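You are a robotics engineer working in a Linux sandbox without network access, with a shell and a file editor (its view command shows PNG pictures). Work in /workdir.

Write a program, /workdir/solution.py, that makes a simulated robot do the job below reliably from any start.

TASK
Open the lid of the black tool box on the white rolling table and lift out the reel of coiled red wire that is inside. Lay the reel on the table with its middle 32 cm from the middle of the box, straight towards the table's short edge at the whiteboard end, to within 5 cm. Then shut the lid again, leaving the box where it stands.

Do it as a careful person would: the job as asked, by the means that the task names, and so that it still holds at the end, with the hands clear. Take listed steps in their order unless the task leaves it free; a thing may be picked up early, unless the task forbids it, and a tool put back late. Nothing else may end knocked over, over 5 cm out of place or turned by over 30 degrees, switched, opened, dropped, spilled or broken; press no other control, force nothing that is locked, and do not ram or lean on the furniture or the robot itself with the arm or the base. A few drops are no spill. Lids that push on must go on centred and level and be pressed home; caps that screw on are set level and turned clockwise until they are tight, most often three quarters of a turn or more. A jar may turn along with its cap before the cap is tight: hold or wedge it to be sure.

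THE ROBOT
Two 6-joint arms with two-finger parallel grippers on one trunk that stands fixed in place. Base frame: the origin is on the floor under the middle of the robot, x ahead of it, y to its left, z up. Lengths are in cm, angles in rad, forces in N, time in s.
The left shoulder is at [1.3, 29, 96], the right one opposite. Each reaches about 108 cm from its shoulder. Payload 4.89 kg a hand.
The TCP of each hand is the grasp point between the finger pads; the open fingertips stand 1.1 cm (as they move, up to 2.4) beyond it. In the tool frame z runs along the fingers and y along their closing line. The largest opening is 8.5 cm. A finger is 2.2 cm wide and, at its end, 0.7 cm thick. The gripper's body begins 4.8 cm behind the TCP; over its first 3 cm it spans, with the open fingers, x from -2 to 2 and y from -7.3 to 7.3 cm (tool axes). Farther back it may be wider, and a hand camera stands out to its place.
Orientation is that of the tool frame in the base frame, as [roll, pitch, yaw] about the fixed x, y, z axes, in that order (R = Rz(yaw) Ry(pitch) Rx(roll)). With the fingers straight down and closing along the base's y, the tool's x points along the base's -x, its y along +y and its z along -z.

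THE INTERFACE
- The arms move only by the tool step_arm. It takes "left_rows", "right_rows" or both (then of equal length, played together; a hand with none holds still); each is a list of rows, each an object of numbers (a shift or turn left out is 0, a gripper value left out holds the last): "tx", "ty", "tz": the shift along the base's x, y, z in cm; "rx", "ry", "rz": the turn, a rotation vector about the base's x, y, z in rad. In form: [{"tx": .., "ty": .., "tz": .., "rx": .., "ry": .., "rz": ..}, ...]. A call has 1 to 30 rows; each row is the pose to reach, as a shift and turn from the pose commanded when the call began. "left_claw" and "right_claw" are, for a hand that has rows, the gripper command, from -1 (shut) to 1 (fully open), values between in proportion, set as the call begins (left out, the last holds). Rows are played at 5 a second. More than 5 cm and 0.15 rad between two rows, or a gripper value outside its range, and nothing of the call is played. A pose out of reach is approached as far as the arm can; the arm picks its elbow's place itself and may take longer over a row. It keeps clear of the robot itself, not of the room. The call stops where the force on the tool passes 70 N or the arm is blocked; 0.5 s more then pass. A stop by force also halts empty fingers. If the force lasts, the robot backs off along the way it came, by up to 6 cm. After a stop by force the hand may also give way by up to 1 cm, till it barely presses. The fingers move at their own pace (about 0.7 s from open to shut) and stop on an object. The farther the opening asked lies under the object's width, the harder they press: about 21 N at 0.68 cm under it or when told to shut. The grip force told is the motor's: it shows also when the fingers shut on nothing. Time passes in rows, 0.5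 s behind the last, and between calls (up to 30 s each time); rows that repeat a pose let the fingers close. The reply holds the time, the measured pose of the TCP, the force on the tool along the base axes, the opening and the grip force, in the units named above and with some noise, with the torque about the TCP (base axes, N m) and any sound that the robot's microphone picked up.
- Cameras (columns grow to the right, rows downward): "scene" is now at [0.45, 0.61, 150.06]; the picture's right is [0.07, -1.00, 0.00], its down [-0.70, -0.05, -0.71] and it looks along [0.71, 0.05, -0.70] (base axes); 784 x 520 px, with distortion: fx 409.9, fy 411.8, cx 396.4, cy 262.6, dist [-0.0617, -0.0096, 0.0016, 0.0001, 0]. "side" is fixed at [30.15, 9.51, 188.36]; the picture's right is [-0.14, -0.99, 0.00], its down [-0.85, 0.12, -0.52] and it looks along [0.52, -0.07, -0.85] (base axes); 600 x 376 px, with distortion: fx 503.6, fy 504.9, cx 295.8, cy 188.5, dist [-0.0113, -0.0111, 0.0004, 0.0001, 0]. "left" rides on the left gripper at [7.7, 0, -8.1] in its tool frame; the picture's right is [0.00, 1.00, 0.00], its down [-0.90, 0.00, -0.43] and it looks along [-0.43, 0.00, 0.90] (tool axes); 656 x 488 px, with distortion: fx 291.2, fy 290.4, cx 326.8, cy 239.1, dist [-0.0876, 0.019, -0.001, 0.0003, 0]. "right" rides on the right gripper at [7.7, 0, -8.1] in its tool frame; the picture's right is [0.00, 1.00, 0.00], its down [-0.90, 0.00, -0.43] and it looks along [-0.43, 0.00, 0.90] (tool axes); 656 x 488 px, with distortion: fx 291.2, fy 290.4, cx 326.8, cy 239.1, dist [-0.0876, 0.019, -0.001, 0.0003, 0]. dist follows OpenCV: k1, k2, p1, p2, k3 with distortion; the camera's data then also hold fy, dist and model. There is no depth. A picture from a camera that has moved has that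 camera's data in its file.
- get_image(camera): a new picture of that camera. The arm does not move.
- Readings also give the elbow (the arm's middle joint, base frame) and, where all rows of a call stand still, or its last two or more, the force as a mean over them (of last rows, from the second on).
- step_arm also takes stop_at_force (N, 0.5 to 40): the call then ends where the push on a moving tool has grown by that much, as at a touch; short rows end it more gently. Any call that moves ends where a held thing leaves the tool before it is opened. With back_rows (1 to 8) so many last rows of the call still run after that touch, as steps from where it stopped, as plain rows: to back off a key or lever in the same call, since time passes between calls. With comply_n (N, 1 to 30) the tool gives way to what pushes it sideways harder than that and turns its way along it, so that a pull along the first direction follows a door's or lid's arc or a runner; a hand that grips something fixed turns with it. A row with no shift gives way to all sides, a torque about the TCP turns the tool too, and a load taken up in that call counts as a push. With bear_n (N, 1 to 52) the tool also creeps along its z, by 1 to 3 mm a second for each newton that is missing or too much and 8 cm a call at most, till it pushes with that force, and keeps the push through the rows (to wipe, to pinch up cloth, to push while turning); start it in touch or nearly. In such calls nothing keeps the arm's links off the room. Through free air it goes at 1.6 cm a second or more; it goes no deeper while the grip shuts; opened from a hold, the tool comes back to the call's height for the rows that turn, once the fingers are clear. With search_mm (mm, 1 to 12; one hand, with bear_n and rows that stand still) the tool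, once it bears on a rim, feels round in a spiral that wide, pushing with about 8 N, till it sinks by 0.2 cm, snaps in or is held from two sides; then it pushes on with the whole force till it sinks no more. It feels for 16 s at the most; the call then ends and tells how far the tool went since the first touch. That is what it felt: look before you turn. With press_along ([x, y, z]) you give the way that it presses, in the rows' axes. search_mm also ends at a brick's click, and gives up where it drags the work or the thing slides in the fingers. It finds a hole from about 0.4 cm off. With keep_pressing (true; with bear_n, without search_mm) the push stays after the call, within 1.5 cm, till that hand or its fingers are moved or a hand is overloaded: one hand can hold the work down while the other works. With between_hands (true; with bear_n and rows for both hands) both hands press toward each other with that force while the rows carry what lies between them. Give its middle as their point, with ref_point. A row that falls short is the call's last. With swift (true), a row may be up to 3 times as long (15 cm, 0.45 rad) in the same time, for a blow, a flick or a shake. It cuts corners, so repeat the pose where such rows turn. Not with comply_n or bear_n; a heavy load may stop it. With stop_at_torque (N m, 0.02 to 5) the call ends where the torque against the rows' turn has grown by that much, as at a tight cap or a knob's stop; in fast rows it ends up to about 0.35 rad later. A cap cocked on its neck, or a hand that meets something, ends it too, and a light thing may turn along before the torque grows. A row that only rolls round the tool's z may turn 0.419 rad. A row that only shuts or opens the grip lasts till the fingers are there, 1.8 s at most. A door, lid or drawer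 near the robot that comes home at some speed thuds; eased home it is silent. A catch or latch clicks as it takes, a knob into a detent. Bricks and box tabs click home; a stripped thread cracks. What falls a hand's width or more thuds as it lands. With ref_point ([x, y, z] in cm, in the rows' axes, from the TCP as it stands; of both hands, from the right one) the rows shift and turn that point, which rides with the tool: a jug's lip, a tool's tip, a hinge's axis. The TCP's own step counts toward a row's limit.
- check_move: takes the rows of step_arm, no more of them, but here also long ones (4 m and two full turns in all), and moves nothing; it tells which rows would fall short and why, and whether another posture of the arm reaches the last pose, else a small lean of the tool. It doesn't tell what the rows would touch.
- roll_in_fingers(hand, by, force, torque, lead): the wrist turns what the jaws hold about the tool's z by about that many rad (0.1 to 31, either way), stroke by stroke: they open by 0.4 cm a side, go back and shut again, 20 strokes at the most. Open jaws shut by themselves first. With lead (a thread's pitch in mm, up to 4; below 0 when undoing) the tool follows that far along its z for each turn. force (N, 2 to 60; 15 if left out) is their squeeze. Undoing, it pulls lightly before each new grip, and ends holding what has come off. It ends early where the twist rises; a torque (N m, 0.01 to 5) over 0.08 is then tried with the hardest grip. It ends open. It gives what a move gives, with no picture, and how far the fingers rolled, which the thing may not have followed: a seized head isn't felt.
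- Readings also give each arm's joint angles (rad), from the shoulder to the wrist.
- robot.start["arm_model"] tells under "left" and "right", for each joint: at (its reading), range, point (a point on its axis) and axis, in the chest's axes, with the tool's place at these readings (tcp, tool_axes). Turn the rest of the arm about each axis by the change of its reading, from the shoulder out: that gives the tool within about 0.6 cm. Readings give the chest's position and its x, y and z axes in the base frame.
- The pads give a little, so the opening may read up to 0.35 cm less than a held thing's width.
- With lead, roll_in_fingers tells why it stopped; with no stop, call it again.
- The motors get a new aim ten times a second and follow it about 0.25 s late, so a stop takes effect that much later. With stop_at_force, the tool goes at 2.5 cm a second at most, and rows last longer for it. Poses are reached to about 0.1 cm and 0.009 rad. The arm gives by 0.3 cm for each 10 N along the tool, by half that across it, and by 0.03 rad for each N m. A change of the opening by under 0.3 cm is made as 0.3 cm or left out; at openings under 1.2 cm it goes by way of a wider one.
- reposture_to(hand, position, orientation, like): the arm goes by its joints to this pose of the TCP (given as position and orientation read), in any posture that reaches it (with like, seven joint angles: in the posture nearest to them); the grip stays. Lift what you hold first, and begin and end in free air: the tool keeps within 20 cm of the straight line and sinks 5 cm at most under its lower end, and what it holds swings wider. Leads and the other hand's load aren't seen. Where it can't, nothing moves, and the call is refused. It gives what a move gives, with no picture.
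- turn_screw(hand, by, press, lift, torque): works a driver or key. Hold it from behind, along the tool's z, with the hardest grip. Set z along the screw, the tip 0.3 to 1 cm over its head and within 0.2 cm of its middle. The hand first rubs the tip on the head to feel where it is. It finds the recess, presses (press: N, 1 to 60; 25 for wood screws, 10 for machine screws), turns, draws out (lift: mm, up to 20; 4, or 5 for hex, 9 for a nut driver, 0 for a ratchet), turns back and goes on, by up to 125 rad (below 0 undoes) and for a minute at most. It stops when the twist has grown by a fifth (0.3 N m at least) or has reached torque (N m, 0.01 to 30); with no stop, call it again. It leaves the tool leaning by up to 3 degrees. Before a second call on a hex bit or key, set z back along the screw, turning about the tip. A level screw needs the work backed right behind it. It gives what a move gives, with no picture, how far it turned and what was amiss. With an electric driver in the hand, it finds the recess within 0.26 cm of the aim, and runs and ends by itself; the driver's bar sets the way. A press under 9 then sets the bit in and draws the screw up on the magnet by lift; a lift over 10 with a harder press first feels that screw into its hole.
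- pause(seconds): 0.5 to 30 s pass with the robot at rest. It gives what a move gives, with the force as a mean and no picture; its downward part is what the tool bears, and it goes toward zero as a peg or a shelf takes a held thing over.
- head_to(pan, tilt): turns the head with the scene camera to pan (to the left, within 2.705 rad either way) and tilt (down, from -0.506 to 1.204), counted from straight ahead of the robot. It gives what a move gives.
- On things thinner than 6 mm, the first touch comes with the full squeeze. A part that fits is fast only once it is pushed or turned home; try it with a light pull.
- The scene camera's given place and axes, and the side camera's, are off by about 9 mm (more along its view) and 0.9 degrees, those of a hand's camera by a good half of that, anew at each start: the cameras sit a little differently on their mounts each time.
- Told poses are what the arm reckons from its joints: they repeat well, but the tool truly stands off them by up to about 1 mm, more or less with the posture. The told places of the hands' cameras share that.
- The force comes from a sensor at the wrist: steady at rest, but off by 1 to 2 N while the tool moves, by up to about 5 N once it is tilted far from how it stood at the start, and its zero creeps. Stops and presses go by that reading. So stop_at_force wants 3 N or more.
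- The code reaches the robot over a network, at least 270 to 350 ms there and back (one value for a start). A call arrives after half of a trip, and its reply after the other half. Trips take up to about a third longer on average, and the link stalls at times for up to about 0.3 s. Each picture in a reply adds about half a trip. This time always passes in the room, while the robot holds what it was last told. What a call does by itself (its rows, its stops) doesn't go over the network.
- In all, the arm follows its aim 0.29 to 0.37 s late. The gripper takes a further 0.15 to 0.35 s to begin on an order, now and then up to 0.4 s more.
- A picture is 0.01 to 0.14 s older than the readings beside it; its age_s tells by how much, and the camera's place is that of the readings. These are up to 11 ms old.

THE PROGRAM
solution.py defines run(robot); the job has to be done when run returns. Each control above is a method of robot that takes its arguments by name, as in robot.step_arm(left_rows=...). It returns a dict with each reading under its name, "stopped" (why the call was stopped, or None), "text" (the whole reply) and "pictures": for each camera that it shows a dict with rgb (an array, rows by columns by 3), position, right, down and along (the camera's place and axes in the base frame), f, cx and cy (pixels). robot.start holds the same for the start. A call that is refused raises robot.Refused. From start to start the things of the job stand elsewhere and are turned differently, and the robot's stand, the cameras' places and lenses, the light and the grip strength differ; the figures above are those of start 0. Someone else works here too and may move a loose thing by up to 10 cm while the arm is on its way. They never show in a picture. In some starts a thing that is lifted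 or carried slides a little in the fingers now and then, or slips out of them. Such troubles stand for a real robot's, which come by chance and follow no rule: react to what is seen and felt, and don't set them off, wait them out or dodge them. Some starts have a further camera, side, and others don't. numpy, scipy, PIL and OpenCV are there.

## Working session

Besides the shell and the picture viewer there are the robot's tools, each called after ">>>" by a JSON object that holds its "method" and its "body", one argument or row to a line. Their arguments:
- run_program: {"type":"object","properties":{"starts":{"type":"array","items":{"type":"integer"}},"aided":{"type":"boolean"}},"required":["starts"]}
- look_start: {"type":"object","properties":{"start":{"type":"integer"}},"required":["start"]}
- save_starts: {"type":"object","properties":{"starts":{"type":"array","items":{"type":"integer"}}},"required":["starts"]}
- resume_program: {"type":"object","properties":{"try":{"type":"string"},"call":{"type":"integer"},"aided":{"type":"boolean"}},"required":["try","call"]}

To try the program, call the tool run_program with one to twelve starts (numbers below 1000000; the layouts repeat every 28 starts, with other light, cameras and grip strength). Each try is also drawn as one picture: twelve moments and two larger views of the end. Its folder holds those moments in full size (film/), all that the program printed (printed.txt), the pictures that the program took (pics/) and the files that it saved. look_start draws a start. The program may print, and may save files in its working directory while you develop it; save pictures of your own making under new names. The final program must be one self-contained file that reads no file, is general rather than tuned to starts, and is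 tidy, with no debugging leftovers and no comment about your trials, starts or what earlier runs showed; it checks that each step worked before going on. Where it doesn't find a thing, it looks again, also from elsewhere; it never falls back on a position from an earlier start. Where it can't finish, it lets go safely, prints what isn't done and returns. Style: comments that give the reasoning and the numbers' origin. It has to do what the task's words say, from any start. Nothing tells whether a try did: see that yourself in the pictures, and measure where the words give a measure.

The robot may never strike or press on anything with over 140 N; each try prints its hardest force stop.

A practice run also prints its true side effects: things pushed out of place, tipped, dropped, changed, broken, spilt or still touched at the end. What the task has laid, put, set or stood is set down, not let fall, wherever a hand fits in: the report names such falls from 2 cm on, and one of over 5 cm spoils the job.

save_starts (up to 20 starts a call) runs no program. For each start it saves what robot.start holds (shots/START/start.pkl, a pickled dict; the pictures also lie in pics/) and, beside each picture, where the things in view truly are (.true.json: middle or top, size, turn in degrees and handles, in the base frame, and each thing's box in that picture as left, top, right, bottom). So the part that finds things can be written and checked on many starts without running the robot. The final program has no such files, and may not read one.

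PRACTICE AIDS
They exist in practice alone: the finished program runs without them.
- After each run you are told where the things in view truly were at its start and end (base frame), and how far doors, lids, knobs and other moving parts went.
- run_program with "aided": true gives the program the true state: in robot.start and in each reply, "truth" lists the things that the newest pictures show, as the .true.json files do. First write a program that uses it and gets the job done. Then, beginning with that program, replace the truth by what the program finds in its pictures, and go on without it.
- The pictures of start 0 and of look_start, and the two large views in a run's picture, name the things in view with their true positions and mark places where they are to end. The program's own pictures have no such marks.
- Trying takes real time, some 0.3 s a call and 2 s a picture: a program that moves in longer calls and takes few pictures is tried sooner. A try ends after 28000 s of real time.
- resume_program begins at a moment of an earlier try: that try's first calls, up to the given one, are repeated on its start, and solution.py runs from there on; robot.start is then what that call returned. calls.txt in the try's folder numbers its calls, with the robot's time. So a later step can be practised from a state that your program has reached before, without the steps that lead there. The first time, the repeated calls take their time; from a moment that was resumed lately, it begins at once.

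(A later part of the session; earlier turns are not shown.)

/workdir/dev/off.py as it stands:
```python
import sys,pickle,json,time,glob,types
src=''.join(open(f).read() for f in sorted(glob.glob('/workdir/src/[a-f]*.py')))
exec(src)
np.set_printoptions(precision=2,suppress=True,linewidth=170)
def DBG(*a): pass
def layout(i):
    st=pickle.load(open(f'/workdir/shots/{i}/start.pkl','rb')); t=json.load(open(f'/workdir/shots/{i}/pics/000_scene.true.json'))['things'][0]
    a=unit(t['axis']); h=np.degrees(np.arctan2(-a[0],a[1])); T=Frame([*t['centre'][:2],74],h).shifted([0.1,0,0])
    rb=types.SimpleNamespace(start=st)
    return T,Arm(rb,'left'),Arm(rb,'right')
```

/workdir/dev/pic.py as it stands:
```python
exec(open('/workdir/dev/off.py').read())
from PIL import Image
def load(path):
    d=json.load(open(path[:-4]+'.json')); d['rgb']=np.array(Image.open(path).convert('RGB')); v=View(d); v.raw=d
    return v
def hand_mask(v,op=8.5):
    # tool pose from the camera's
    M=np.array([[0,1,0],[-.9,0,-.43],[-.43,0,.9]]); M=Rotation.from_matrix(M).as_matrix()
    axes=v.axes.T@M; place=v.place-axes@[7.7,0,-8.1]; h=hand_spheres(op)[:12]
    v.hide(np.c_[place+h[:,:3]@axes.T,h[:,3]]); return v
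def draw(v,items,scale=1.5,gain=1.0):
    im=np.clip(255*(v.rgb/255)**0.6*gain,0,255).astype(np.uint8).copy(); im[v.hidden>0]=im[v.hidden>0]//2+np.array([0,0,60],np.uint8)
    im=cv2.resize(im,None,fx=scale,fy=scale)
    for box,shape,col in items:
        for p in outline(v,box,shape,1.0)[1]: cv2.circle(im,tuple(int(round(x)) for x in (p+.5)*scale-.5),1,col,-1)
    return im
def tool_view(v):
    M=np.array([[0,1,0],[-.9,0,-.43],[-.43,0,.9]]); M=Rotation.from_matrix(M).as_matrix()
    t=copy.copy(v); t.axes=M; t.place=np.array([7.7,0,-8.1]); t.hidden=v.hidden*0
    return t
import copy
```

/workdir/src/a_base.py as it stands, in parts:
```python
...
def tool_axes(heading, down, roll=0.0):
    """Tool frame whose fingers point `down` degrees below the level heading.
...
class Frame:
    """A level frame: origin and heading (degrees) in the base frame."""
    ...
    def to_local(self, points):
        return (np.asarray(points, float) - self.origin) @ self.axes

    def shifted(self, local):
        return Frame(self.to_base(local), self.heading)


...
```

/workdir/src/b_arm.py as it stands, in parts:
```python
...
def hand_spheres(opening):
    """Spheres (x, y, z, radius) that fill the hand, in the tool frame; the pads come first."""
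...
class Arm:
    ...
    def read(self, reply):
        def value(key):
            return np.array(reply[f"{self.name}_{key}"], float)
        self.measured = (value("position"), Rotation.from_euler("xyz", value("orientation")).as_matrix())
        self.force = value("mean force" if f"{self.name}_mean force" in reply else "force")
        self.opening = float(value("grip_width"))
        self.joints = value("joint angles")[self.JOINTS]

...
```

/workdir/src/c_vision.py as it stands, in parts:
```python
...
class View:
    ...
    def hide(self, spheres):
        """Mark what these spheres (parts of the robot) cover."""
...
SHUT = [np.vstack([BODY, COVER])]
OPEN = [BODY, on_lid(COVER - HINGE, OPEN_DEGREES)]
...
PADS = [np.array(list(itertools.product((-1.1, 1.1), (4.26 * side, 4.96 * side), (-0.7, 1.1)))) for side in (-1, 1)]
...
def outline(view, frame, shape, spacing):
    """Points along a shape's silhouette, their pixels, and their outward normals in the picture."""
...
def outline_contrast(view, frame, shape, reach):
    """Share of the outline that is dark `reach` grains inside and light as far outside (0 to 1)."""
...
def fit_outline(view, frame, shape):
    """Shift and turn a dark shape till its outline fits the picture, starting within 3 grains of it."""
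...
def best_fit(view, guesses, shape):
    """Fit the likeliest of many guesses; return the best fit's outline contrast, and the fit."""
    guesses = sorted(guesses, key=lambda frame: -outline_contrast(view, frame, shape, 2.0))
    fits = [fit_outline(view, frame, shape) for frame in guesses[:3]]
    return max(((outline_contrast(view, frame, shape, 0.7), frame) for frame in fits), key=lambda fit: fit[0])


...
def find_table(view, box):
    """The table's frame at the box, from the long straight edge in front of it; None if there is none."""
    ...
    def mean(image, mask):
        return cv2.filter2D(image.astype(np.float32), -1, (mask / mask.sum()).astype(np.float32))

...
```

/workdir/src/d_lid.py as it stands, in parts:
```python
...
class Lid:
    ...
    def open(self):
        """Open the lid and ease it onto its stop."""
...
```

>>> {"method": "run_program", "body": {
  "starts": [0,1,2,3,4,5,6,7,8,9,10,11],
  "aided": true
}}

```text
start 0: the program ran to its end; ended at 17 s after 11 calls; force stops 0; side effects: none; picture: runs/022_start0/film.png
truly, at the start (base frame, cm): tool box lid middle [86.5, 9.6, 90.7], turned to -0.0 degrees (shut 0.0, open 105.0)
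truly, at the end (base frame, cm): tool box lid middle [86.5, 9.6, 90.7], turned to -0.0 degrees (shut 0.0, open 105.0); tool box middle [86.6, 9.6, 80.1], turned -135.0 degrees
truly, parts that move: tool box lid turns from 0 (shut) to 105 (open) degrees: -0 at the start, -0 to -0 on the way, -0 at the end
   >> left_mean force: [-0.14, 0.07, -0.08] ['left_mean force', 'right_mean force', "right joints allow a turn about the tool's z of"]

start 1: the program ran to its end; ended at 17 s after 11 calls; force stops 0; side effects: none; picture: runs/022_start1/film.png
truly, at the start (base frame, cm): tool box lid middle [84.9, 32.2, 90.7], turned to -0.0 degrees (shut 0.0, open 105.0); rolling table top top [98.5, 58.2, 74.0], turned -90.0 degrees
truly, at the end (base frame, cm): tool box lid middle [84.9, 32.2, 90.7], turned to -0.0 degrees (shut 0.0, open 105.0); tool box middle [85.0, 32.2, 80.1], turned -90.0 degrees
truly, parts that move: tool box lid turns from 0 (shut) to 105 (open) degrees: -0 at the start, -0 to -0 on the way, -0 at the end
   >> left_mean force: [-0.31, 0.12, -0.09] ['left_mean force', 'right_mean force', "right joints allow a turn about the tool's z of"]

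start 2: the program ran to its end; ended at 18 s after 11 calls; force stops 0; side effects: none; picture: runs/022_start2/film.png
truly, at the start (base frame, cm): tool box lid middle [88.5, 13.0, 90.7], turned to -0.0 degrees (shut 0.0, open 105.0); rolling table top top [102.1, 39.0, 74.0], turned -90.0 degrees
truly, at the end (base frame, cm): tool box lid middle [88.5, 13.0, 90.7], turned to -0.0 degrees (shut 0.0, open 105.0); rolling table top top [102.1, 39.0, 74.0], turned -90.0 degrees; tool box middle [88.6, 13.0, 80.1], turned -90.0 degrees
truly, parts that move: tool box lid turns from 0 (shut) to 105 (open) degrees: -0 at the start, -0 to -0 on the way, -0 at the end
   >> left_mean force: [-0.26, 0.04, 0.04] ['left_mean force', 'right_mean force', "right joints allow a turn about the tool's z of"]

start 3: the program ran to its end; ended at 18 s after 11 calls; force stops 0; side effects: none; picture: runs/022_start3/film.png
truly, at the start (base frame, cm): tool box lid middle [80.7, 8.4, 90.7], turned to -0.0 degrees (shut 0.0, open 105.0); rolling table top top [108.7, 17.2, 74.0], turned -135.0 degrees
truly, at the end (base frame, cm): tool box lid middle [80.7, 8.4, 90.7], turned to -0.0 degrees (shut 0.0, open 105.0); rolling table top top [108.7, 17.2, 74.0], turned -135.0 degrees; tool box middle [80.7, 8.4, 80.1], turned -135.0 degrees
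truly, parts that move: tool box lid turns from 0 (shut) to 105 (open) degrees: -0 at the start, -0 to -0 on the way, -0 at the end
   >> left_mean force: [-0.01, -0.2, 0.26] ['left_mean force', 'right_mean force', "right joints allow a turn about the tool's z of"]

start 4: the program ran to its end; ended at 17 s after 11 calls; force stops 0; side effects: none; picture: runs/022_start4/film.png
truly, at the start (base frame, cm): tool box lid middle [81.2, 7.9, 90.7], turned to -0.0 degrees (shut 0.0, open 105.0)
truly, at the end (base frame, cm): tool box lid middle [81.2, 7.9, 90.7], turned to -0.0 degrees (shut 0.0, open 105.0); tool box middle [81.3, 7.8, 80.1], turned -135.0 degrees
truly, parts that move: tool box lid turns from 0 (shut) to 105 (open) degrees: -0 at the start, -0 to -0 on the way, -0 at the end
   >> left_mean force: [0.14, 0.0, -0.35] ['left_mean force', 'right_mean force', "right joints allow a turn about the tool's z of"]

start 5: the program ran to its end; ended at 18 s after 11 calls; force stops 0; side effects: none; picture: runs/022_start5/film.png
truly, at the start (base frame, cm): tool box lid middle [86.6, 9.6, 90.7], turned to -0.0 degrees (shut 0.0, open 105.0)
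truly, at the end (base frame, cm): tool box lid middle [86.6, 9.6, 90.7], turned to -0.0 degrees (shut 0.0, open 105.0); tool box middle [86.7, 9.5, 80.1], turned -135.0 degrees
truly, parts that move: tool box lid turns from 0 (shut) to 105 (open) degrees: -0 at the start, -0 to -0 on the way, -0 at the end
   >> left_mean force: [0.26, -0.15, 0.07] ['left_mean force', 'right_mean force', "right joints allow a turn about the tool's z of"]

start 6: the program ran to its end; ended at 18 s after 11 calls; force stops 0; side effects: none; picture: runs/022_start6/film.png
truly, at the start (base frame, cm): tool box lid middle [84.9, 23.4, 90.7], turned to -0.0 degrees (shut 0.0, open 105.0); rolling table top top [98.5, 49.4, 74.0], turned -90.0 degrees
truly, at the end (base frame, cm): tool box lid middle [84.9, 23.4, 90.7], turned to -0.0 degrees (shut 0.0, open 105.0); rolling table top top [98.5, 49.4, 74.0], turned -90.0 degrees; tool box middle [85.0, 23.4, 80.1], turned -90.0 degrees
truly, parts that move: tool box lid turns from 0 (shut) to 105 (open) degrees: -0 at the start, -0 to -0 on the way, -0 at the end
   >> left_mean force: [-0.09, -0.28, -0.07] ['left_mean force', 'right_mean force', "right joints allow a turn about the tool's z of"]

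start 7: the program ran to its end; ended at 17 s after 11 calls; force stops 0; side effects: none; picture: runs/022_start7/film.png
truly, at the start (base frame, cm): tool box lid middle [84.9, 28.1, 90.7], turned to -0.0 degrees (shut 0.0, open 105.0); rolling table top top [98.5, 54.1, 74.0], turned -90.0 degrees
truly, at the end (base frame, cm): tool box lid middle [84.9, 28.1, 90.7], turned to -0.0 degrees (shut 0.0, open 105.0); rolling table top top [98.5, 54.1, 74.0], turned -90.0 degrees; tool box middle [85.0, 28.1, 80.1], turned -90.0 degrees
truly, parts that move: tool box lid turns from 0 (shut) to 105 (open) degrees: -0 at the start, -0 to -0 on the way, -0 at the end
   >> left_mean force: [-0.29, -0.04, 0.12] ['left_mean force', 'right_mean force', "right joints allow a turn about the tool's z of"]

start 8: the program ran to its end; ended at 17 s after 11 calls; force stops 0; side effects: none; picture: runs/022_start8/film.png
truly, at the start (base frame, cm): tool box lid middle [85.2, 11.0, 90.7], turned to -0.0 degrees (shut 0.0, open 105.0)
truly, at the end (base frame, cm): tool box lid middle [85.2, 11.0, 90.7], turned to -0.0 degrees (shut 0.0, open 105.0); tool box middle [85.3, 10.9, 80.1], turned -135.0 degrees
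truly, parts that move: tool box lid turns from 0 (shut) to 105 (open) degrees: -0 at the start, -0 to -0 on the way, -0 at the end
   >> left_mean force: [-0.14, -0.23, 0.52] ['left_mean force', 'right_mean force', "right joints allow a turn about the tool's z of"]

start 9: the program ran to its end; ended at 18 s after 11 calls; force stops 0; side effects: none; picture: runs/022_start9/film.png
truly, at the start (base frame, cm): tool box lid middle [86.1, 13.0, 90.7], turned to -0.0 degrees (shut 0.0, open 105.0); rolling table top top [99.7, 39.0, 74.0], turned -90.0 degrees
truly, at the end (base frame, cm): tool box lid middle [86.1, 13.0, 90.7], turned to -0.0 degrees (shut 0.0, open 105.0); rolling table top top [99.7, 39.0, 74.0], turned -90.0 degrees; tool box middle [86.2, 13.0, 80.1], turned -90.0 degrees
truly, parts that move: tool box lid turns from 0 (shut) to 105 (open) degrees: -0 at the start, -0 to -0 on the way, -0 at the end
   >> left_mean force: [-0.13, -0.09, 0.35] ['left_mean force', 'right_mean force', "right joints allow a turn about the tool's z of"]

start 10: the program ran to its end; ended at 28 s after 14 calls; force stops 0; side effects: none; picture: runs/022_start10/film.png
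truly, at the start (base frame, cm): tool box lid middle [84.9, -10.4, 90.7], turned to -0.0 degrees (shut 0.0, open 105.0); rolling table top top [98.5, 15.6, 74.0], turned -90.0 degrees
truly, at the end (base frame, cm): tool box lid middle [84.9, -10.4, 90.7], turned to -0.0 degrees (shut 0.0, open 105.0); rolling table top top [98.5, 15.6, 74.0], turned -90.0 degrees; tool box middle [85.0, -10.4, 80.1], turned -90.0 degrees
truly, parts that move: tool box lid turns from 0 (shut) to 105 (open) degrees: -0 at the start, -0 to -0 on the way, -0 at the end
   >> left_mean force: [0.13, -0.03, -0.42] ['left_mean force', 'right_mean force', "right joints allow a turn about the tool's z of"]

start 11: the program ran to its end; ended at 28 s after 14 calls; force stops 0; side effects: none; picture: runs/022_start11/film.png
truly, at the start (base frame, cm): tool box lid middle [84.9, 2.1, 90.7], turned to -0.0 degrees (shut 0.0, open 105.0); rolling table top top [98.5, 28.1, 74.0], turned -90.0 degrees
truly, at the end (base frame, cm): tool box lid middle [84.9, 2.1, 90.7], turned to -0.0 degrees (shut 0.0, open 105.0); rolling table top top [98.5, 28.1, 74.0], turned -90.0 degrees; tool box middle [85.0, 2.1, 80.1], turned -90.0 degrees
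truly, parts that move: tool box lid turns from 0 (shut) to 105 (open) degrees: -0 at the start, -0 to -0 on the way, -0 at the end
   >> left_mean force: [0.87, 0.68, -0.56] ['left_mean force', 'right_mean force', "right joints allow a turn about the tool's z of"]
```

```bash
cd /workdir && cat > dev/t3.py <<'E'
exec(open('/workdir/dev/pic.py').read())
ims=[];F=[]
for i in range(12):
    for name in ('left','right'):
        fn=sorted(glob.glob(f'runs/022_start{i}/pics/*_{name}.png'))[1]
        v=tool_view(load(fn))
        t0=time.time(); c,f=best_fit(v,[Frame(s,0) for s in itertools.product(np.arange(-1.5, 1.6, 0.5), repeat=3)],PADS)
        print(i,name,round(c,2),f.origin,round(f.heading,2),round(time.time()-t0,1)); F.append([*f.origin,f.heading])
        im=np.clip(255*(v.rgb/255)**0.5,0,255).astype(np.uint8).copy()
        for q in outline(v,f,PADS,.25)[1]: cv2.circle(im,tuple(int(round(x)) for x in q),1,(255,0,0),-1)
        ims.append(im[220:420,110:550])
print(np.mean(F,0),np.std(F,0))
Image.fromarray(np.vstack([np.hstack(ims[k:k+4]) for k in range(0,24,4)])).save('dev/v.png')
E
python3 dev/t3.py
```

```text
0 left 0.59 [ 0.73 -0.43 -0.77] -0.09 0.6
0 right 0.46 [-0.13 -0.34 -0.33] 0.03 0.5
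1 left 0.61 [ 0.06 -0.5   0.19] -0.31 0.5
1 right 0.53 [ 0.29 -0.3  -0.39] -0.28 0.5
2 left 0.62 [ 0.3  -0.34  0.51] 0.38 0.5
2 right 0.61 [ 0.09  0.22 -0.05] -0.41 0.5
3 left 0.52 [ 0.22  0.43 -1.04] -0.55 0.5
3 right 0.47 [-0.48 -0.15  0.76] 0.54 0.5
4 left 0.54 [ 0.14  0.08 -0.55] 0.7 0.6
4 right 0.42 [-0.66 -0.11  0.46] 0.74 0.6
5 left 0.57 [ 0.45  0.61 -0.54] -0.02 0.6
5 right 0.6 [ 0.44 -0.25 -1.15] -0.35 0.5
6 left 0.61 [-0.    0.04 -0.25] -0.96 0.5
6 right 0.64 [ 0.54  0.05 -0.59] -0.19 0.5
7 left 0.61 [ 0.43  0.59 -0.44] -0.6 0.5
7 right 0.62 [ 0.18 -0.09 -0.32] 1.07 0.5
8 left 0.53 [-0.33 -0.01  0.42] 0.4 0.5
8 right 0.49 [ 0.01 -0.34 -1.32] 0.5 0.5
9 left 0.57 [ 0.03 -0.16 -0.71] 0.31 0.5
9 right 0.62 [ 0.05  0.05 -0.3 ] -0.18 0.5
10 left 0.55 [-0.19  0.12 -0.09] -0.35 0.5
10 right 0.6 [ 0.19  0.03 -0.65] 0.71 0.5
11 left 0.56 [-0.13 -0.   -0.36] 0.37 0.6
11 right 0.58 [-0.03  0.29 -0.25] 0.19 0.6
[ 0.09 -0.02 -0.32  0.07] [0.31 0.29 0.51 0.5 ]
```

View /workdir/dev/v.png

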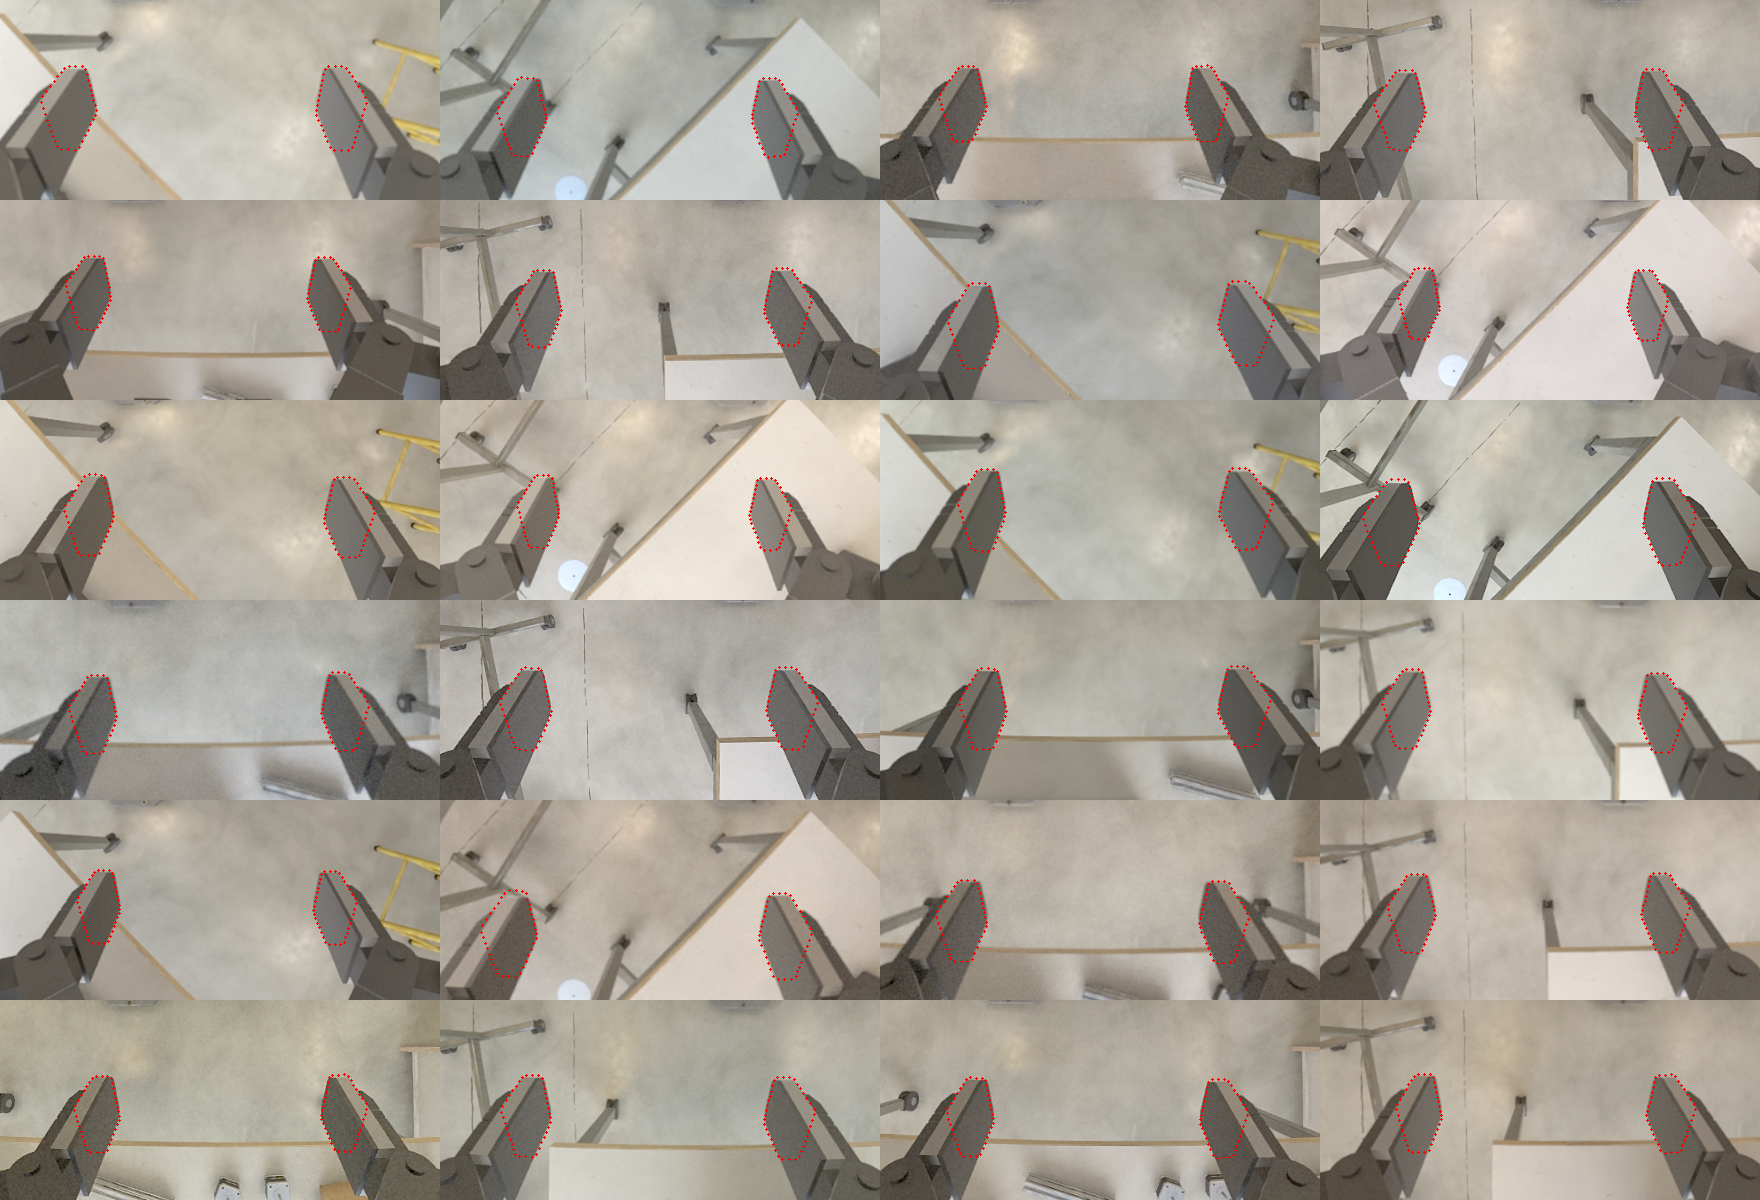

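```bash
cd /workdir && cat >> dev/pic.py <<'E'
MC=tool_axes(0,0)*0; _a=np.radians(25.5); MC=np.array([[0,1,0],[-np.cos(_a),0,-np.sin(_a)],[-np.sin(_a),0,np.cos(_a)]]); CP=np.array([7.7,0,-8.14])
def tool_view(v):
    t=copy.copy(v); t.axes=MC; t.place=CP; t.hidden=v.hidden*0
    return t
def correct(v,pads,roll=True):
    R=v.axes.T@MC; tcp=v.place-R@CP; t=copy.copy(v); t.hidden=v.hidden*0
    if roll: t.place=tcp+R@pads.to_local(CP); t.axes=MC@pads.axes@R.T
    else: t.place=tcp+R@(CP-pads.origin)
    h=hand_spheres(8.5)[:12]; t.hide(np.c_[tcp+h[:,:3]@R.T,h[:,3]])
    return t
def pads_of(fn):
    return best_fit(tool_view(load(fn)),[Frame(s,0) for s in itertools.product(np.arange(-1.5, 1.6, 0.5), repeat=3)],PADS)[1]
E
cat > dev/t4.py <<'E'
exec(open('/workdir/dev/pic.py').read())
E=[];ims=[]
for i in range(12):
    box,L,R=layout(i)
    for name in ('left','right'):
        fs=sorted(glob.glob(f'runs/022_start{i}/pics/*_{name}.png'))
        if len(fs)<3: continue
        pads=pads_of(fs[1]); v=load(fs[2]); row=[]
        for w in (correct(v,Frame([0,0,0],0)),correct(v,pads,False),correct(v,pads)):
            f=fit_outline(w,box,SHUT); row+=[*box.to_local(f.origin),f.heading-box.heading]
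        print(i,name,np.array(row),round(outline_contrast(w,f,SHUT,.7),2)); E.append(row)
        ims.append(draw(w,[(f,SHUT,(255,0,0))],1.5)[130:530,200:800])
print(np.mean(E,0)); print(np.std(E,0))
Image.fromarray(np.vstack([np.hstack(ims[k:k+3]) for k in range(0,9,3)])).save('dev/v.png')
E
python3 dev/t4.py
```

```text
0 left [-1.34 -0.57  0.57  0.33 -0.44 -0.13 -0.05  0.35 -0.44 -0.13 -0.05  0.31] 0.95
1 left [-0.3  -0.84  0.09 -0.16 -0.27 -0.33  0.24 -0.19 -0.28 -0.36  0.24 -0.52] 0.97
2 left [-0.4  -0.4  -0.32 -0.11 -0.22 -0.06  0.2  -0.11 -0.22 -0.03  0.2   0.28] 0.93
3 left [-0.52  0.63  1.31  0.22 -0.06  0.2   0.33  0.24 -0.06  0.13  0.33 -0.44] 0.93
4 left [-0.55  0.47  0.67 -0.25 -0.28  0.39  0.14 -0.3  -0.3   0.47  0.13  0.45] 0.97
5 left [-0.89  0.51  0.66 -0.5  -0.34 -0.1   0.2  -0.5  -0.34 -0.11  0.2  -0.61] 0.97
6 left [ 0.11 -0.11  0.64  0.68  0.17 -0.15  0.36  0.71  0.16 -0.28  0.35 -0.37] 0.88
7 left [-1.04  0.91  0.49  0.53 -0.52  0.32  0.12  0.52 -0.52  0.25  0.12 -0.1 ] 0.89
8 left [ 0.25 -0.09 -0.13 -0.25 -0.16 -0.06  0.21 -0.26 -0.16 -0.05  0.2  -0.19] 1.0
9 left [-0.23 -0.25  0.83 -0.09 -0.04 -0.09  0.15 -0.08 -0.03 -0.04  0.16  0.48] 0.91
10 left [-0.05 -0.07  0.46 -0.51 -0.19 -0.19  0.3  -0.5  -0.19 -0.24  0.29 -0.91] 0.96
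10 right [-0.46  0.48  1.03 -0.25 -0.12  0.44  0.41 -0.29 -0.14  0.54  0.4   0.47] 0.95
11 left [-0.19 -0.21  0.75 -0.57 -0.22 -0.21  0.35 -0.54 -0.21 -0.16  0.36 -0.07] 0.95
11 right [-0.54  0.43  0.52 -0.56 -0.49  0.15  0.27 -0.58 -0.49  0.17  0.27 -0.4 ] 0.93
[-0.44  0.07  0.54 -0.11 -0.23  0.01  0.23 -0.11 -0.23  0.01  0.23 -0.11]
[0.42 0.49 0.41 0.39 0.18 0.23 0.12 0.4  0.18 0.26 0.11 0.44]
```

View /workdir/dev/v.png

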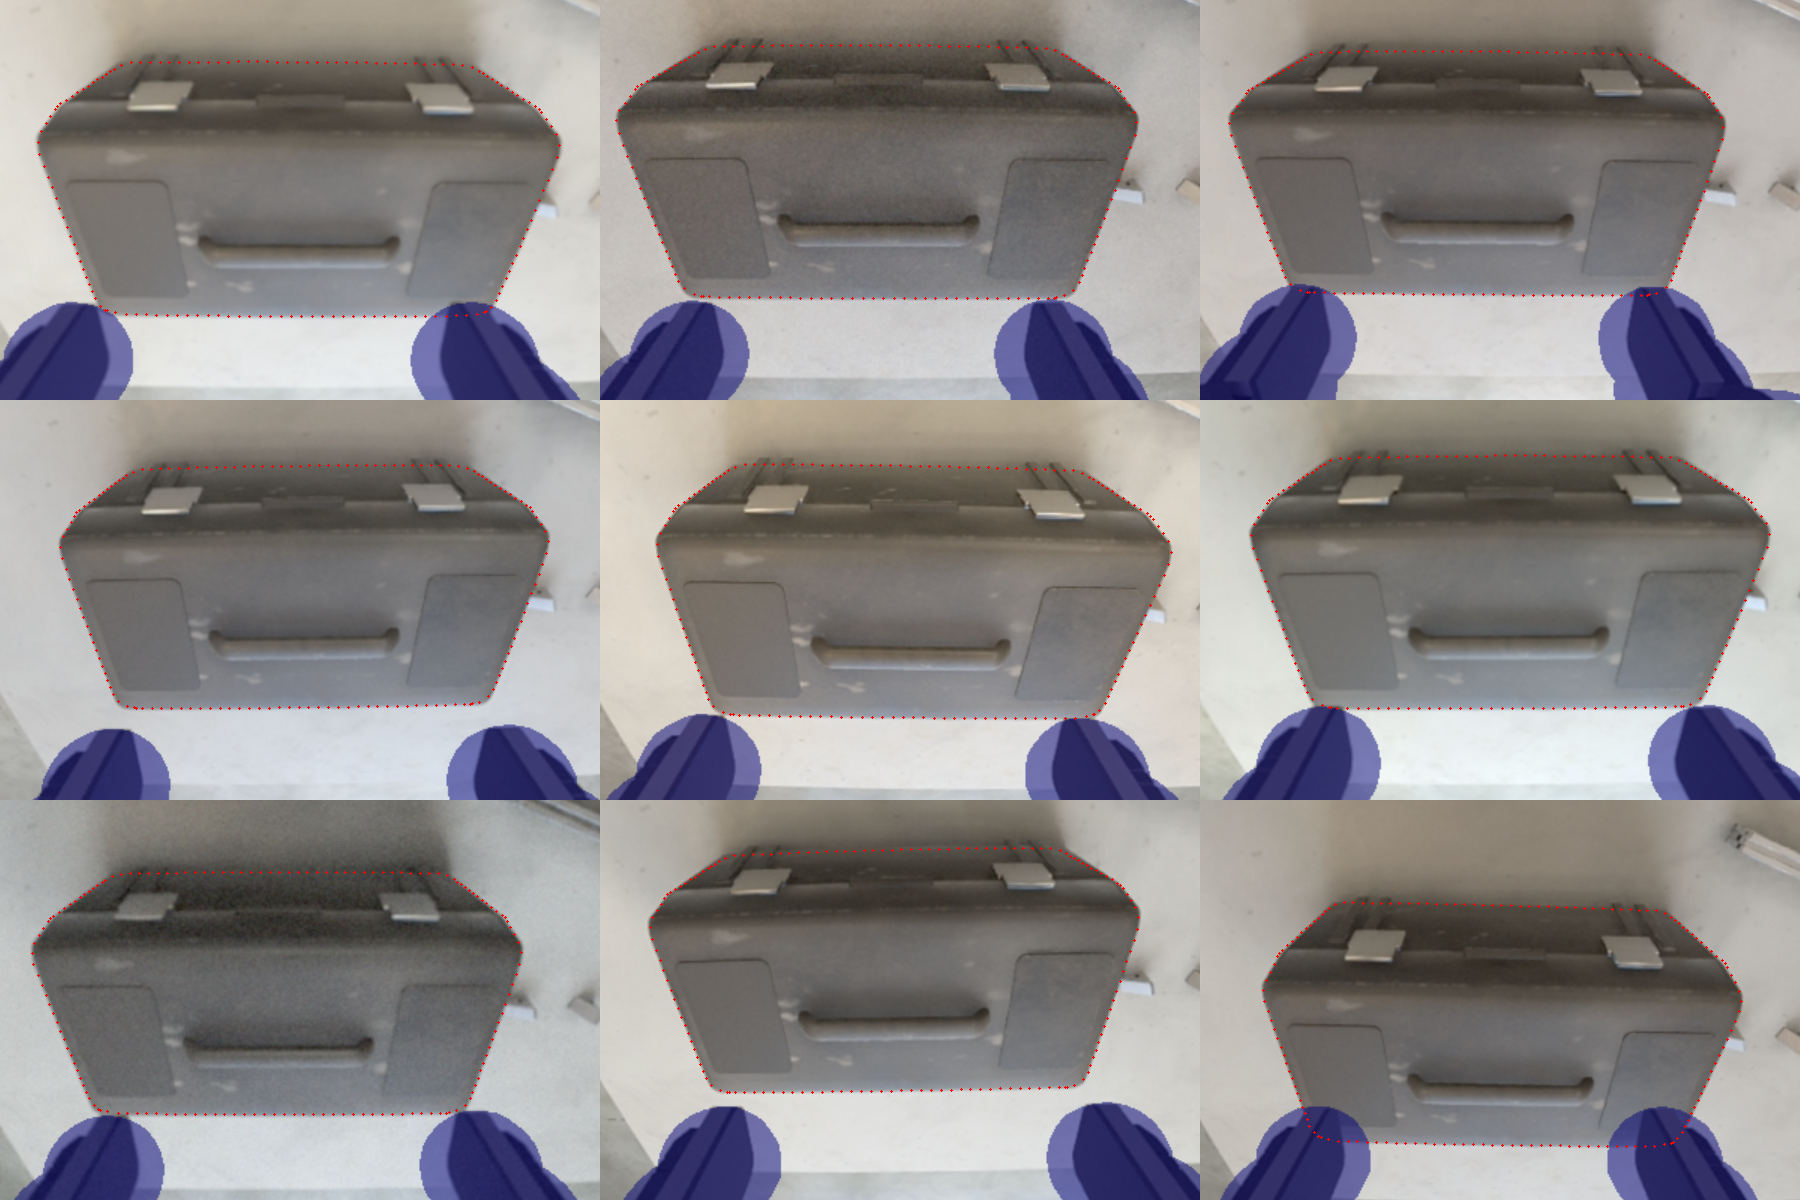

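```bash
cd /workdir && cat > dev/t5.py <<'E'
exec(open('/workdir/dev/pic.py').read())
def DBG(l,_,*a):
    global last; last=a
for d in sorted(sum([glob.glob(f'runs/{p}_start*') for p in sys.argv[1:]],[])):
    i=int(d.split('start')[1]); box,L,R=layout(i%28)
    for fn in sorted(glob.glob(d+'/pics/*_left.png')+glob.glob(d+'/pics/*_right.png')):
        v=load(fn); l=box.to_local(v.place)
        if not (abs(l[0]+24)<7 and abs(l[1])<5 and abs(l[2]-46)<3) or '000_' in fn: continue
        name=fn.split('_')[-1][:-4]; c=sorted(glob.glob(f'runs/022_start{i}/pics/*_{name}.png'))
        w=correct(v,pads_of(c[1]) if c else Frame([0,0,0],0),False)
        guesses=[box.shifted([u+1, y+1, 0]) for u, y in itertools.product(range(-12, 13, 3), repeat=2)]
        out=[best_fit(w,guesses,s) for s in (SHUT,OPEN)]; k=int(out[1][0]>out[0][0]); f=out[k][1]
        find_table(w,f)
        print(fn[5:],'cal' if c else '   ',f'shut {out[0][0]:.2f} open {out[1][0]:.2f}',box.to_local(f.origin),round(f.heading-box.heading,1),'table',np.array(last))
E
python3 dev/t5.py 017 020 022
```

```text
017_start10/pics/009_right.png cal shut 0.95 open 0.63 [-0.18  0.45  0.43] -0.5 table [ 0.   66.08]
017_start10/pics/077_right.png cal shut 0.92 open 0.92 [ 0.57  0.77 -4.53] -0.1 table [ 0.   73.22]
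017_start10/pics/099_right.png cal shut 0.94 open 0.92 [ 0.52  0.76 -4.54] -0.1 table [ 0.   72.43]
017_start10/pics/153_right.png cal shut 0.94 open 0.59 [2.82 0.98 0.39] -2.6 table [ 3.   58.08]
017_start19/pics/009_left.png     shut 0.94 open 0.71 [0.52 0.12 0.14] -0.3 table [20.   42.08]
017_start19/pics/081_left.png     shut 0.88 open 0.97 [ 1.04 -0.02 -0.35] -0.3 table [ 0.  58.6]
017_start19/pics/104_left.png     shut 0.89 open 0.96 [ 1.   -0.04 -0.28] -0.3 table [ 0.   57.03]
017_start19/pics/158_left.png     shut 0.99 open 0.72 [ 3.71 -0.55  0.11] 1.6 table [-2.   62.44]
017_start2/pics/009_left.png cal shut 0.92 open 0.58 [-0.19 -0.01  0.2 ] -0.3 table [15.   42.27]
017_start2/pics/081_left.png cal shut 0.95 open 0.96 [ 0.   -0.12 -0.39] -0.2 table [ 0.   64.93]
017_start2/pics/107_left.png cal shut 0.96 open 0.94 [ 0.38 -0.12 -4.79] -0.4 table [ 0.   79.94]
017_start2/pics/165_left.png cal shut 0.98 open 0.72 [ 2.7  -0.64  0.16] 3.2 table [19.   47.82]
017_start8/pics/009_left.png cal shut 1.00 open 0.74 [-0.18 -0.07  0.17] -0.2 table [ 0.   65.61]
017_start8/pics/078_left.png cal shut 0.93 open 0.99 [ 0.27 -0.05 -0.52] -0.3 table [ 0.  67.6]
017_start8/pics/100_left.png cal shut 0.93 open 0.98 [ 0.25 -0.   -0.5 ] -0.3 table [ 0.   69.45]
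017_start8/pics/155_left.png cal shut 0.96 open 0.77 [ 0.24 -0.07  0.28] -0.6 table [ 1.   78.95]
020_start15/pics/009_left.png     shut 0.93 open 0.57 [-0.54  0.26  0.81] 0.1 table [24.   42.38]
020_start15/pics/074_left.png     shut 0.90 open 0.96 [-0.22  0.34 -0.07] 0.4 table [ 0.   57.87]
020_start15/pics/096_left.png     shut 0.90 open 0.96 [-0.23  0.32 -0.02] 0.4 table [ 0.   62.21]
020_start15/pics/140_left.png     shut 0.94 open 0.63 [-0.51  0.28  0.8 ] 0.3 table [ 0.  56.2]
020_start22/pics/009_left.png     shut 0.97 open 0.76 [-0.38 -0.53  0.28] -0.3 table [ 0.   60.74]
020_start22/pics/072_left.png     shut 0.92 open 0.96 [-0.05 -0.75 -0.14] 0.6 table [-1.   56.01]
020_start22/pics/094_left.png     shut 0.89 open 0.97 [-0.1  -0.66 -0.16] 0.3 table [-1.   54.19]
020_start22/pics/138_left.png     shut 0.96 open 0.68 [-0.31 -0.5   0.27] -0.1 table [ 0.   59.31]
020_start27/pics/009_right.png     shut 0.91 open 0.60 [-0.82 -0.87  1.43] 0.1 table [12.   40.99]
020_start27/pics/027_right.png     shut 0.95 open 0.61 [ 0.91 -0.84  1.36] 0.1 table [ 0.   61.77]
020_start27/pics/104_right.png     shut 0.94 open 0.94 [ 1.41 -0.03  0.91] -0.3 table [ 1.  40.8]
020_start27/pics/141_right.png     shut 0.92 open 0.95 [ 1.42 -0.05  0.92] -0.3 table [ 1.   41.19]
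020_start27/pics/176_left.png     shut 0.93 open 0.64 [ 1.   -1.33  2.01] 5.3 table [26.   42.39]
020_start27/pics/189_right.png     shut 0.94 open 0.66 [ 1.38 -1.44  1.72] 5.2 table [-5.  50.1]
020_start27/pics/204_right.png     shut 0.95 open 0.69 [ 1.41 -1.4   1.31] 5.2 table [24.   44.27]
020_start27/pics/207_right.png     shut 0.93 open 0.69 [ 1.41 -1.43  1.34] 5.2 table [25.   42.69]
020_start3/pics/009_left.png cal shut 0.91 open 0.62 [-0.    0.18  0.35] 0.4 table [ 2.   40.61]
020_start3/pics/069_left.png cal shut 0.89 open 0.92 [ 0.19 -0.1  -0.15] 0.2 table [ 0.   55.63]
020_start3/pics/088_left.png cal shut 0.91 open 0.92 [ 0.28 -0.25 -0.13] 0.4 table [ 0.   39.83]
020_start3/pics/107_left.png cal shut 0.91 open 0.93 [ 0.18 -0.13 -0.21] 0.1 table [ 0.   39.65]
020_start3/pics/125_left.png cal shut 0.90 open 0.92 [ 0.2  -0.11 -0.16] 0.0 table [-8.   41.15]
020_start3/pics/143_left.png cal shut 0.91 open 0.93 [ 0.14 -0.13 -0.18] 0.3 table [ 0.   43.74]
022_start0/pics/014_left.png cal shut 0.95 open 0.70 [-0.44 -0.13 -0.05] 0.4 table [ 0.   69.98]
022_start1/pics/013_left.png cal shut 0.97 open 0.74 [-0.28 -0.33  0.24] -0.2 table [24.   41.72]
022_start10/pics/014_left.png cal shut 0.96 open 0.65 [-0.19 -0.19  0.3 ] -0.5 table [ 0.   57.07]
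022_start10/pics/018_right.png cal shut 0.95 open 0.72 [-0.13  0.45  0.41] -0.4 table [ 0.   67.45]
022_start11/pics/014_left.png cal shut 0.95 open 0.71 [-0.22 -0.2   0.36] -0.5 table [ 0.   70.76]
022_start11/pics/018_right.png cal shut 0.93 open 0.70 [-0.49  0.15  0.27] -0.6 table [ 0.   71.28]
022_start2/pics/014_left.png cal shut 0.93 open 0.75 [-0.23 -0.06  0.2 ] -0.1 table [ 0.   74.67]
022_start3/pics/014_left.png cal shut 0.93 open 0.75 [-0.06  0.2   0.33] 0.2 table [ 0.   71.52]
022_start4/pics/014_left.png cal shut 0.97 open 0.72 [-0.29  0.39  0.14] -0.3 table [ 0.   63.07]
022_start5/pics/014_left.png cal shut 0.97 open 0.73 [-0.34 -0.1   0.2 ] -0.5 table [ 0.   53.69]
022_start6/pics/014_left.png cal shut 0.88 open 0.70 [ 0.17 -0.14  0.36] 0.7 table [ 0.   78.27]
022_start7/pics/013_left.png cal shut 0.89 open 0.73 [-0.53  0.32  0.12] 0.5 table [ 0.   66.47]
022_start8/pics/014_left.png cal shut 1.00 open 0.75 [-0.16 -0.06  0.2 ] -0.3 table [ 1.   63.47]
022_start9/pics/014_left.png cal shut 0.91 open 0.68 [-0.04 -0.09  0.15] -0.1 table [ 0.   81.01]
```

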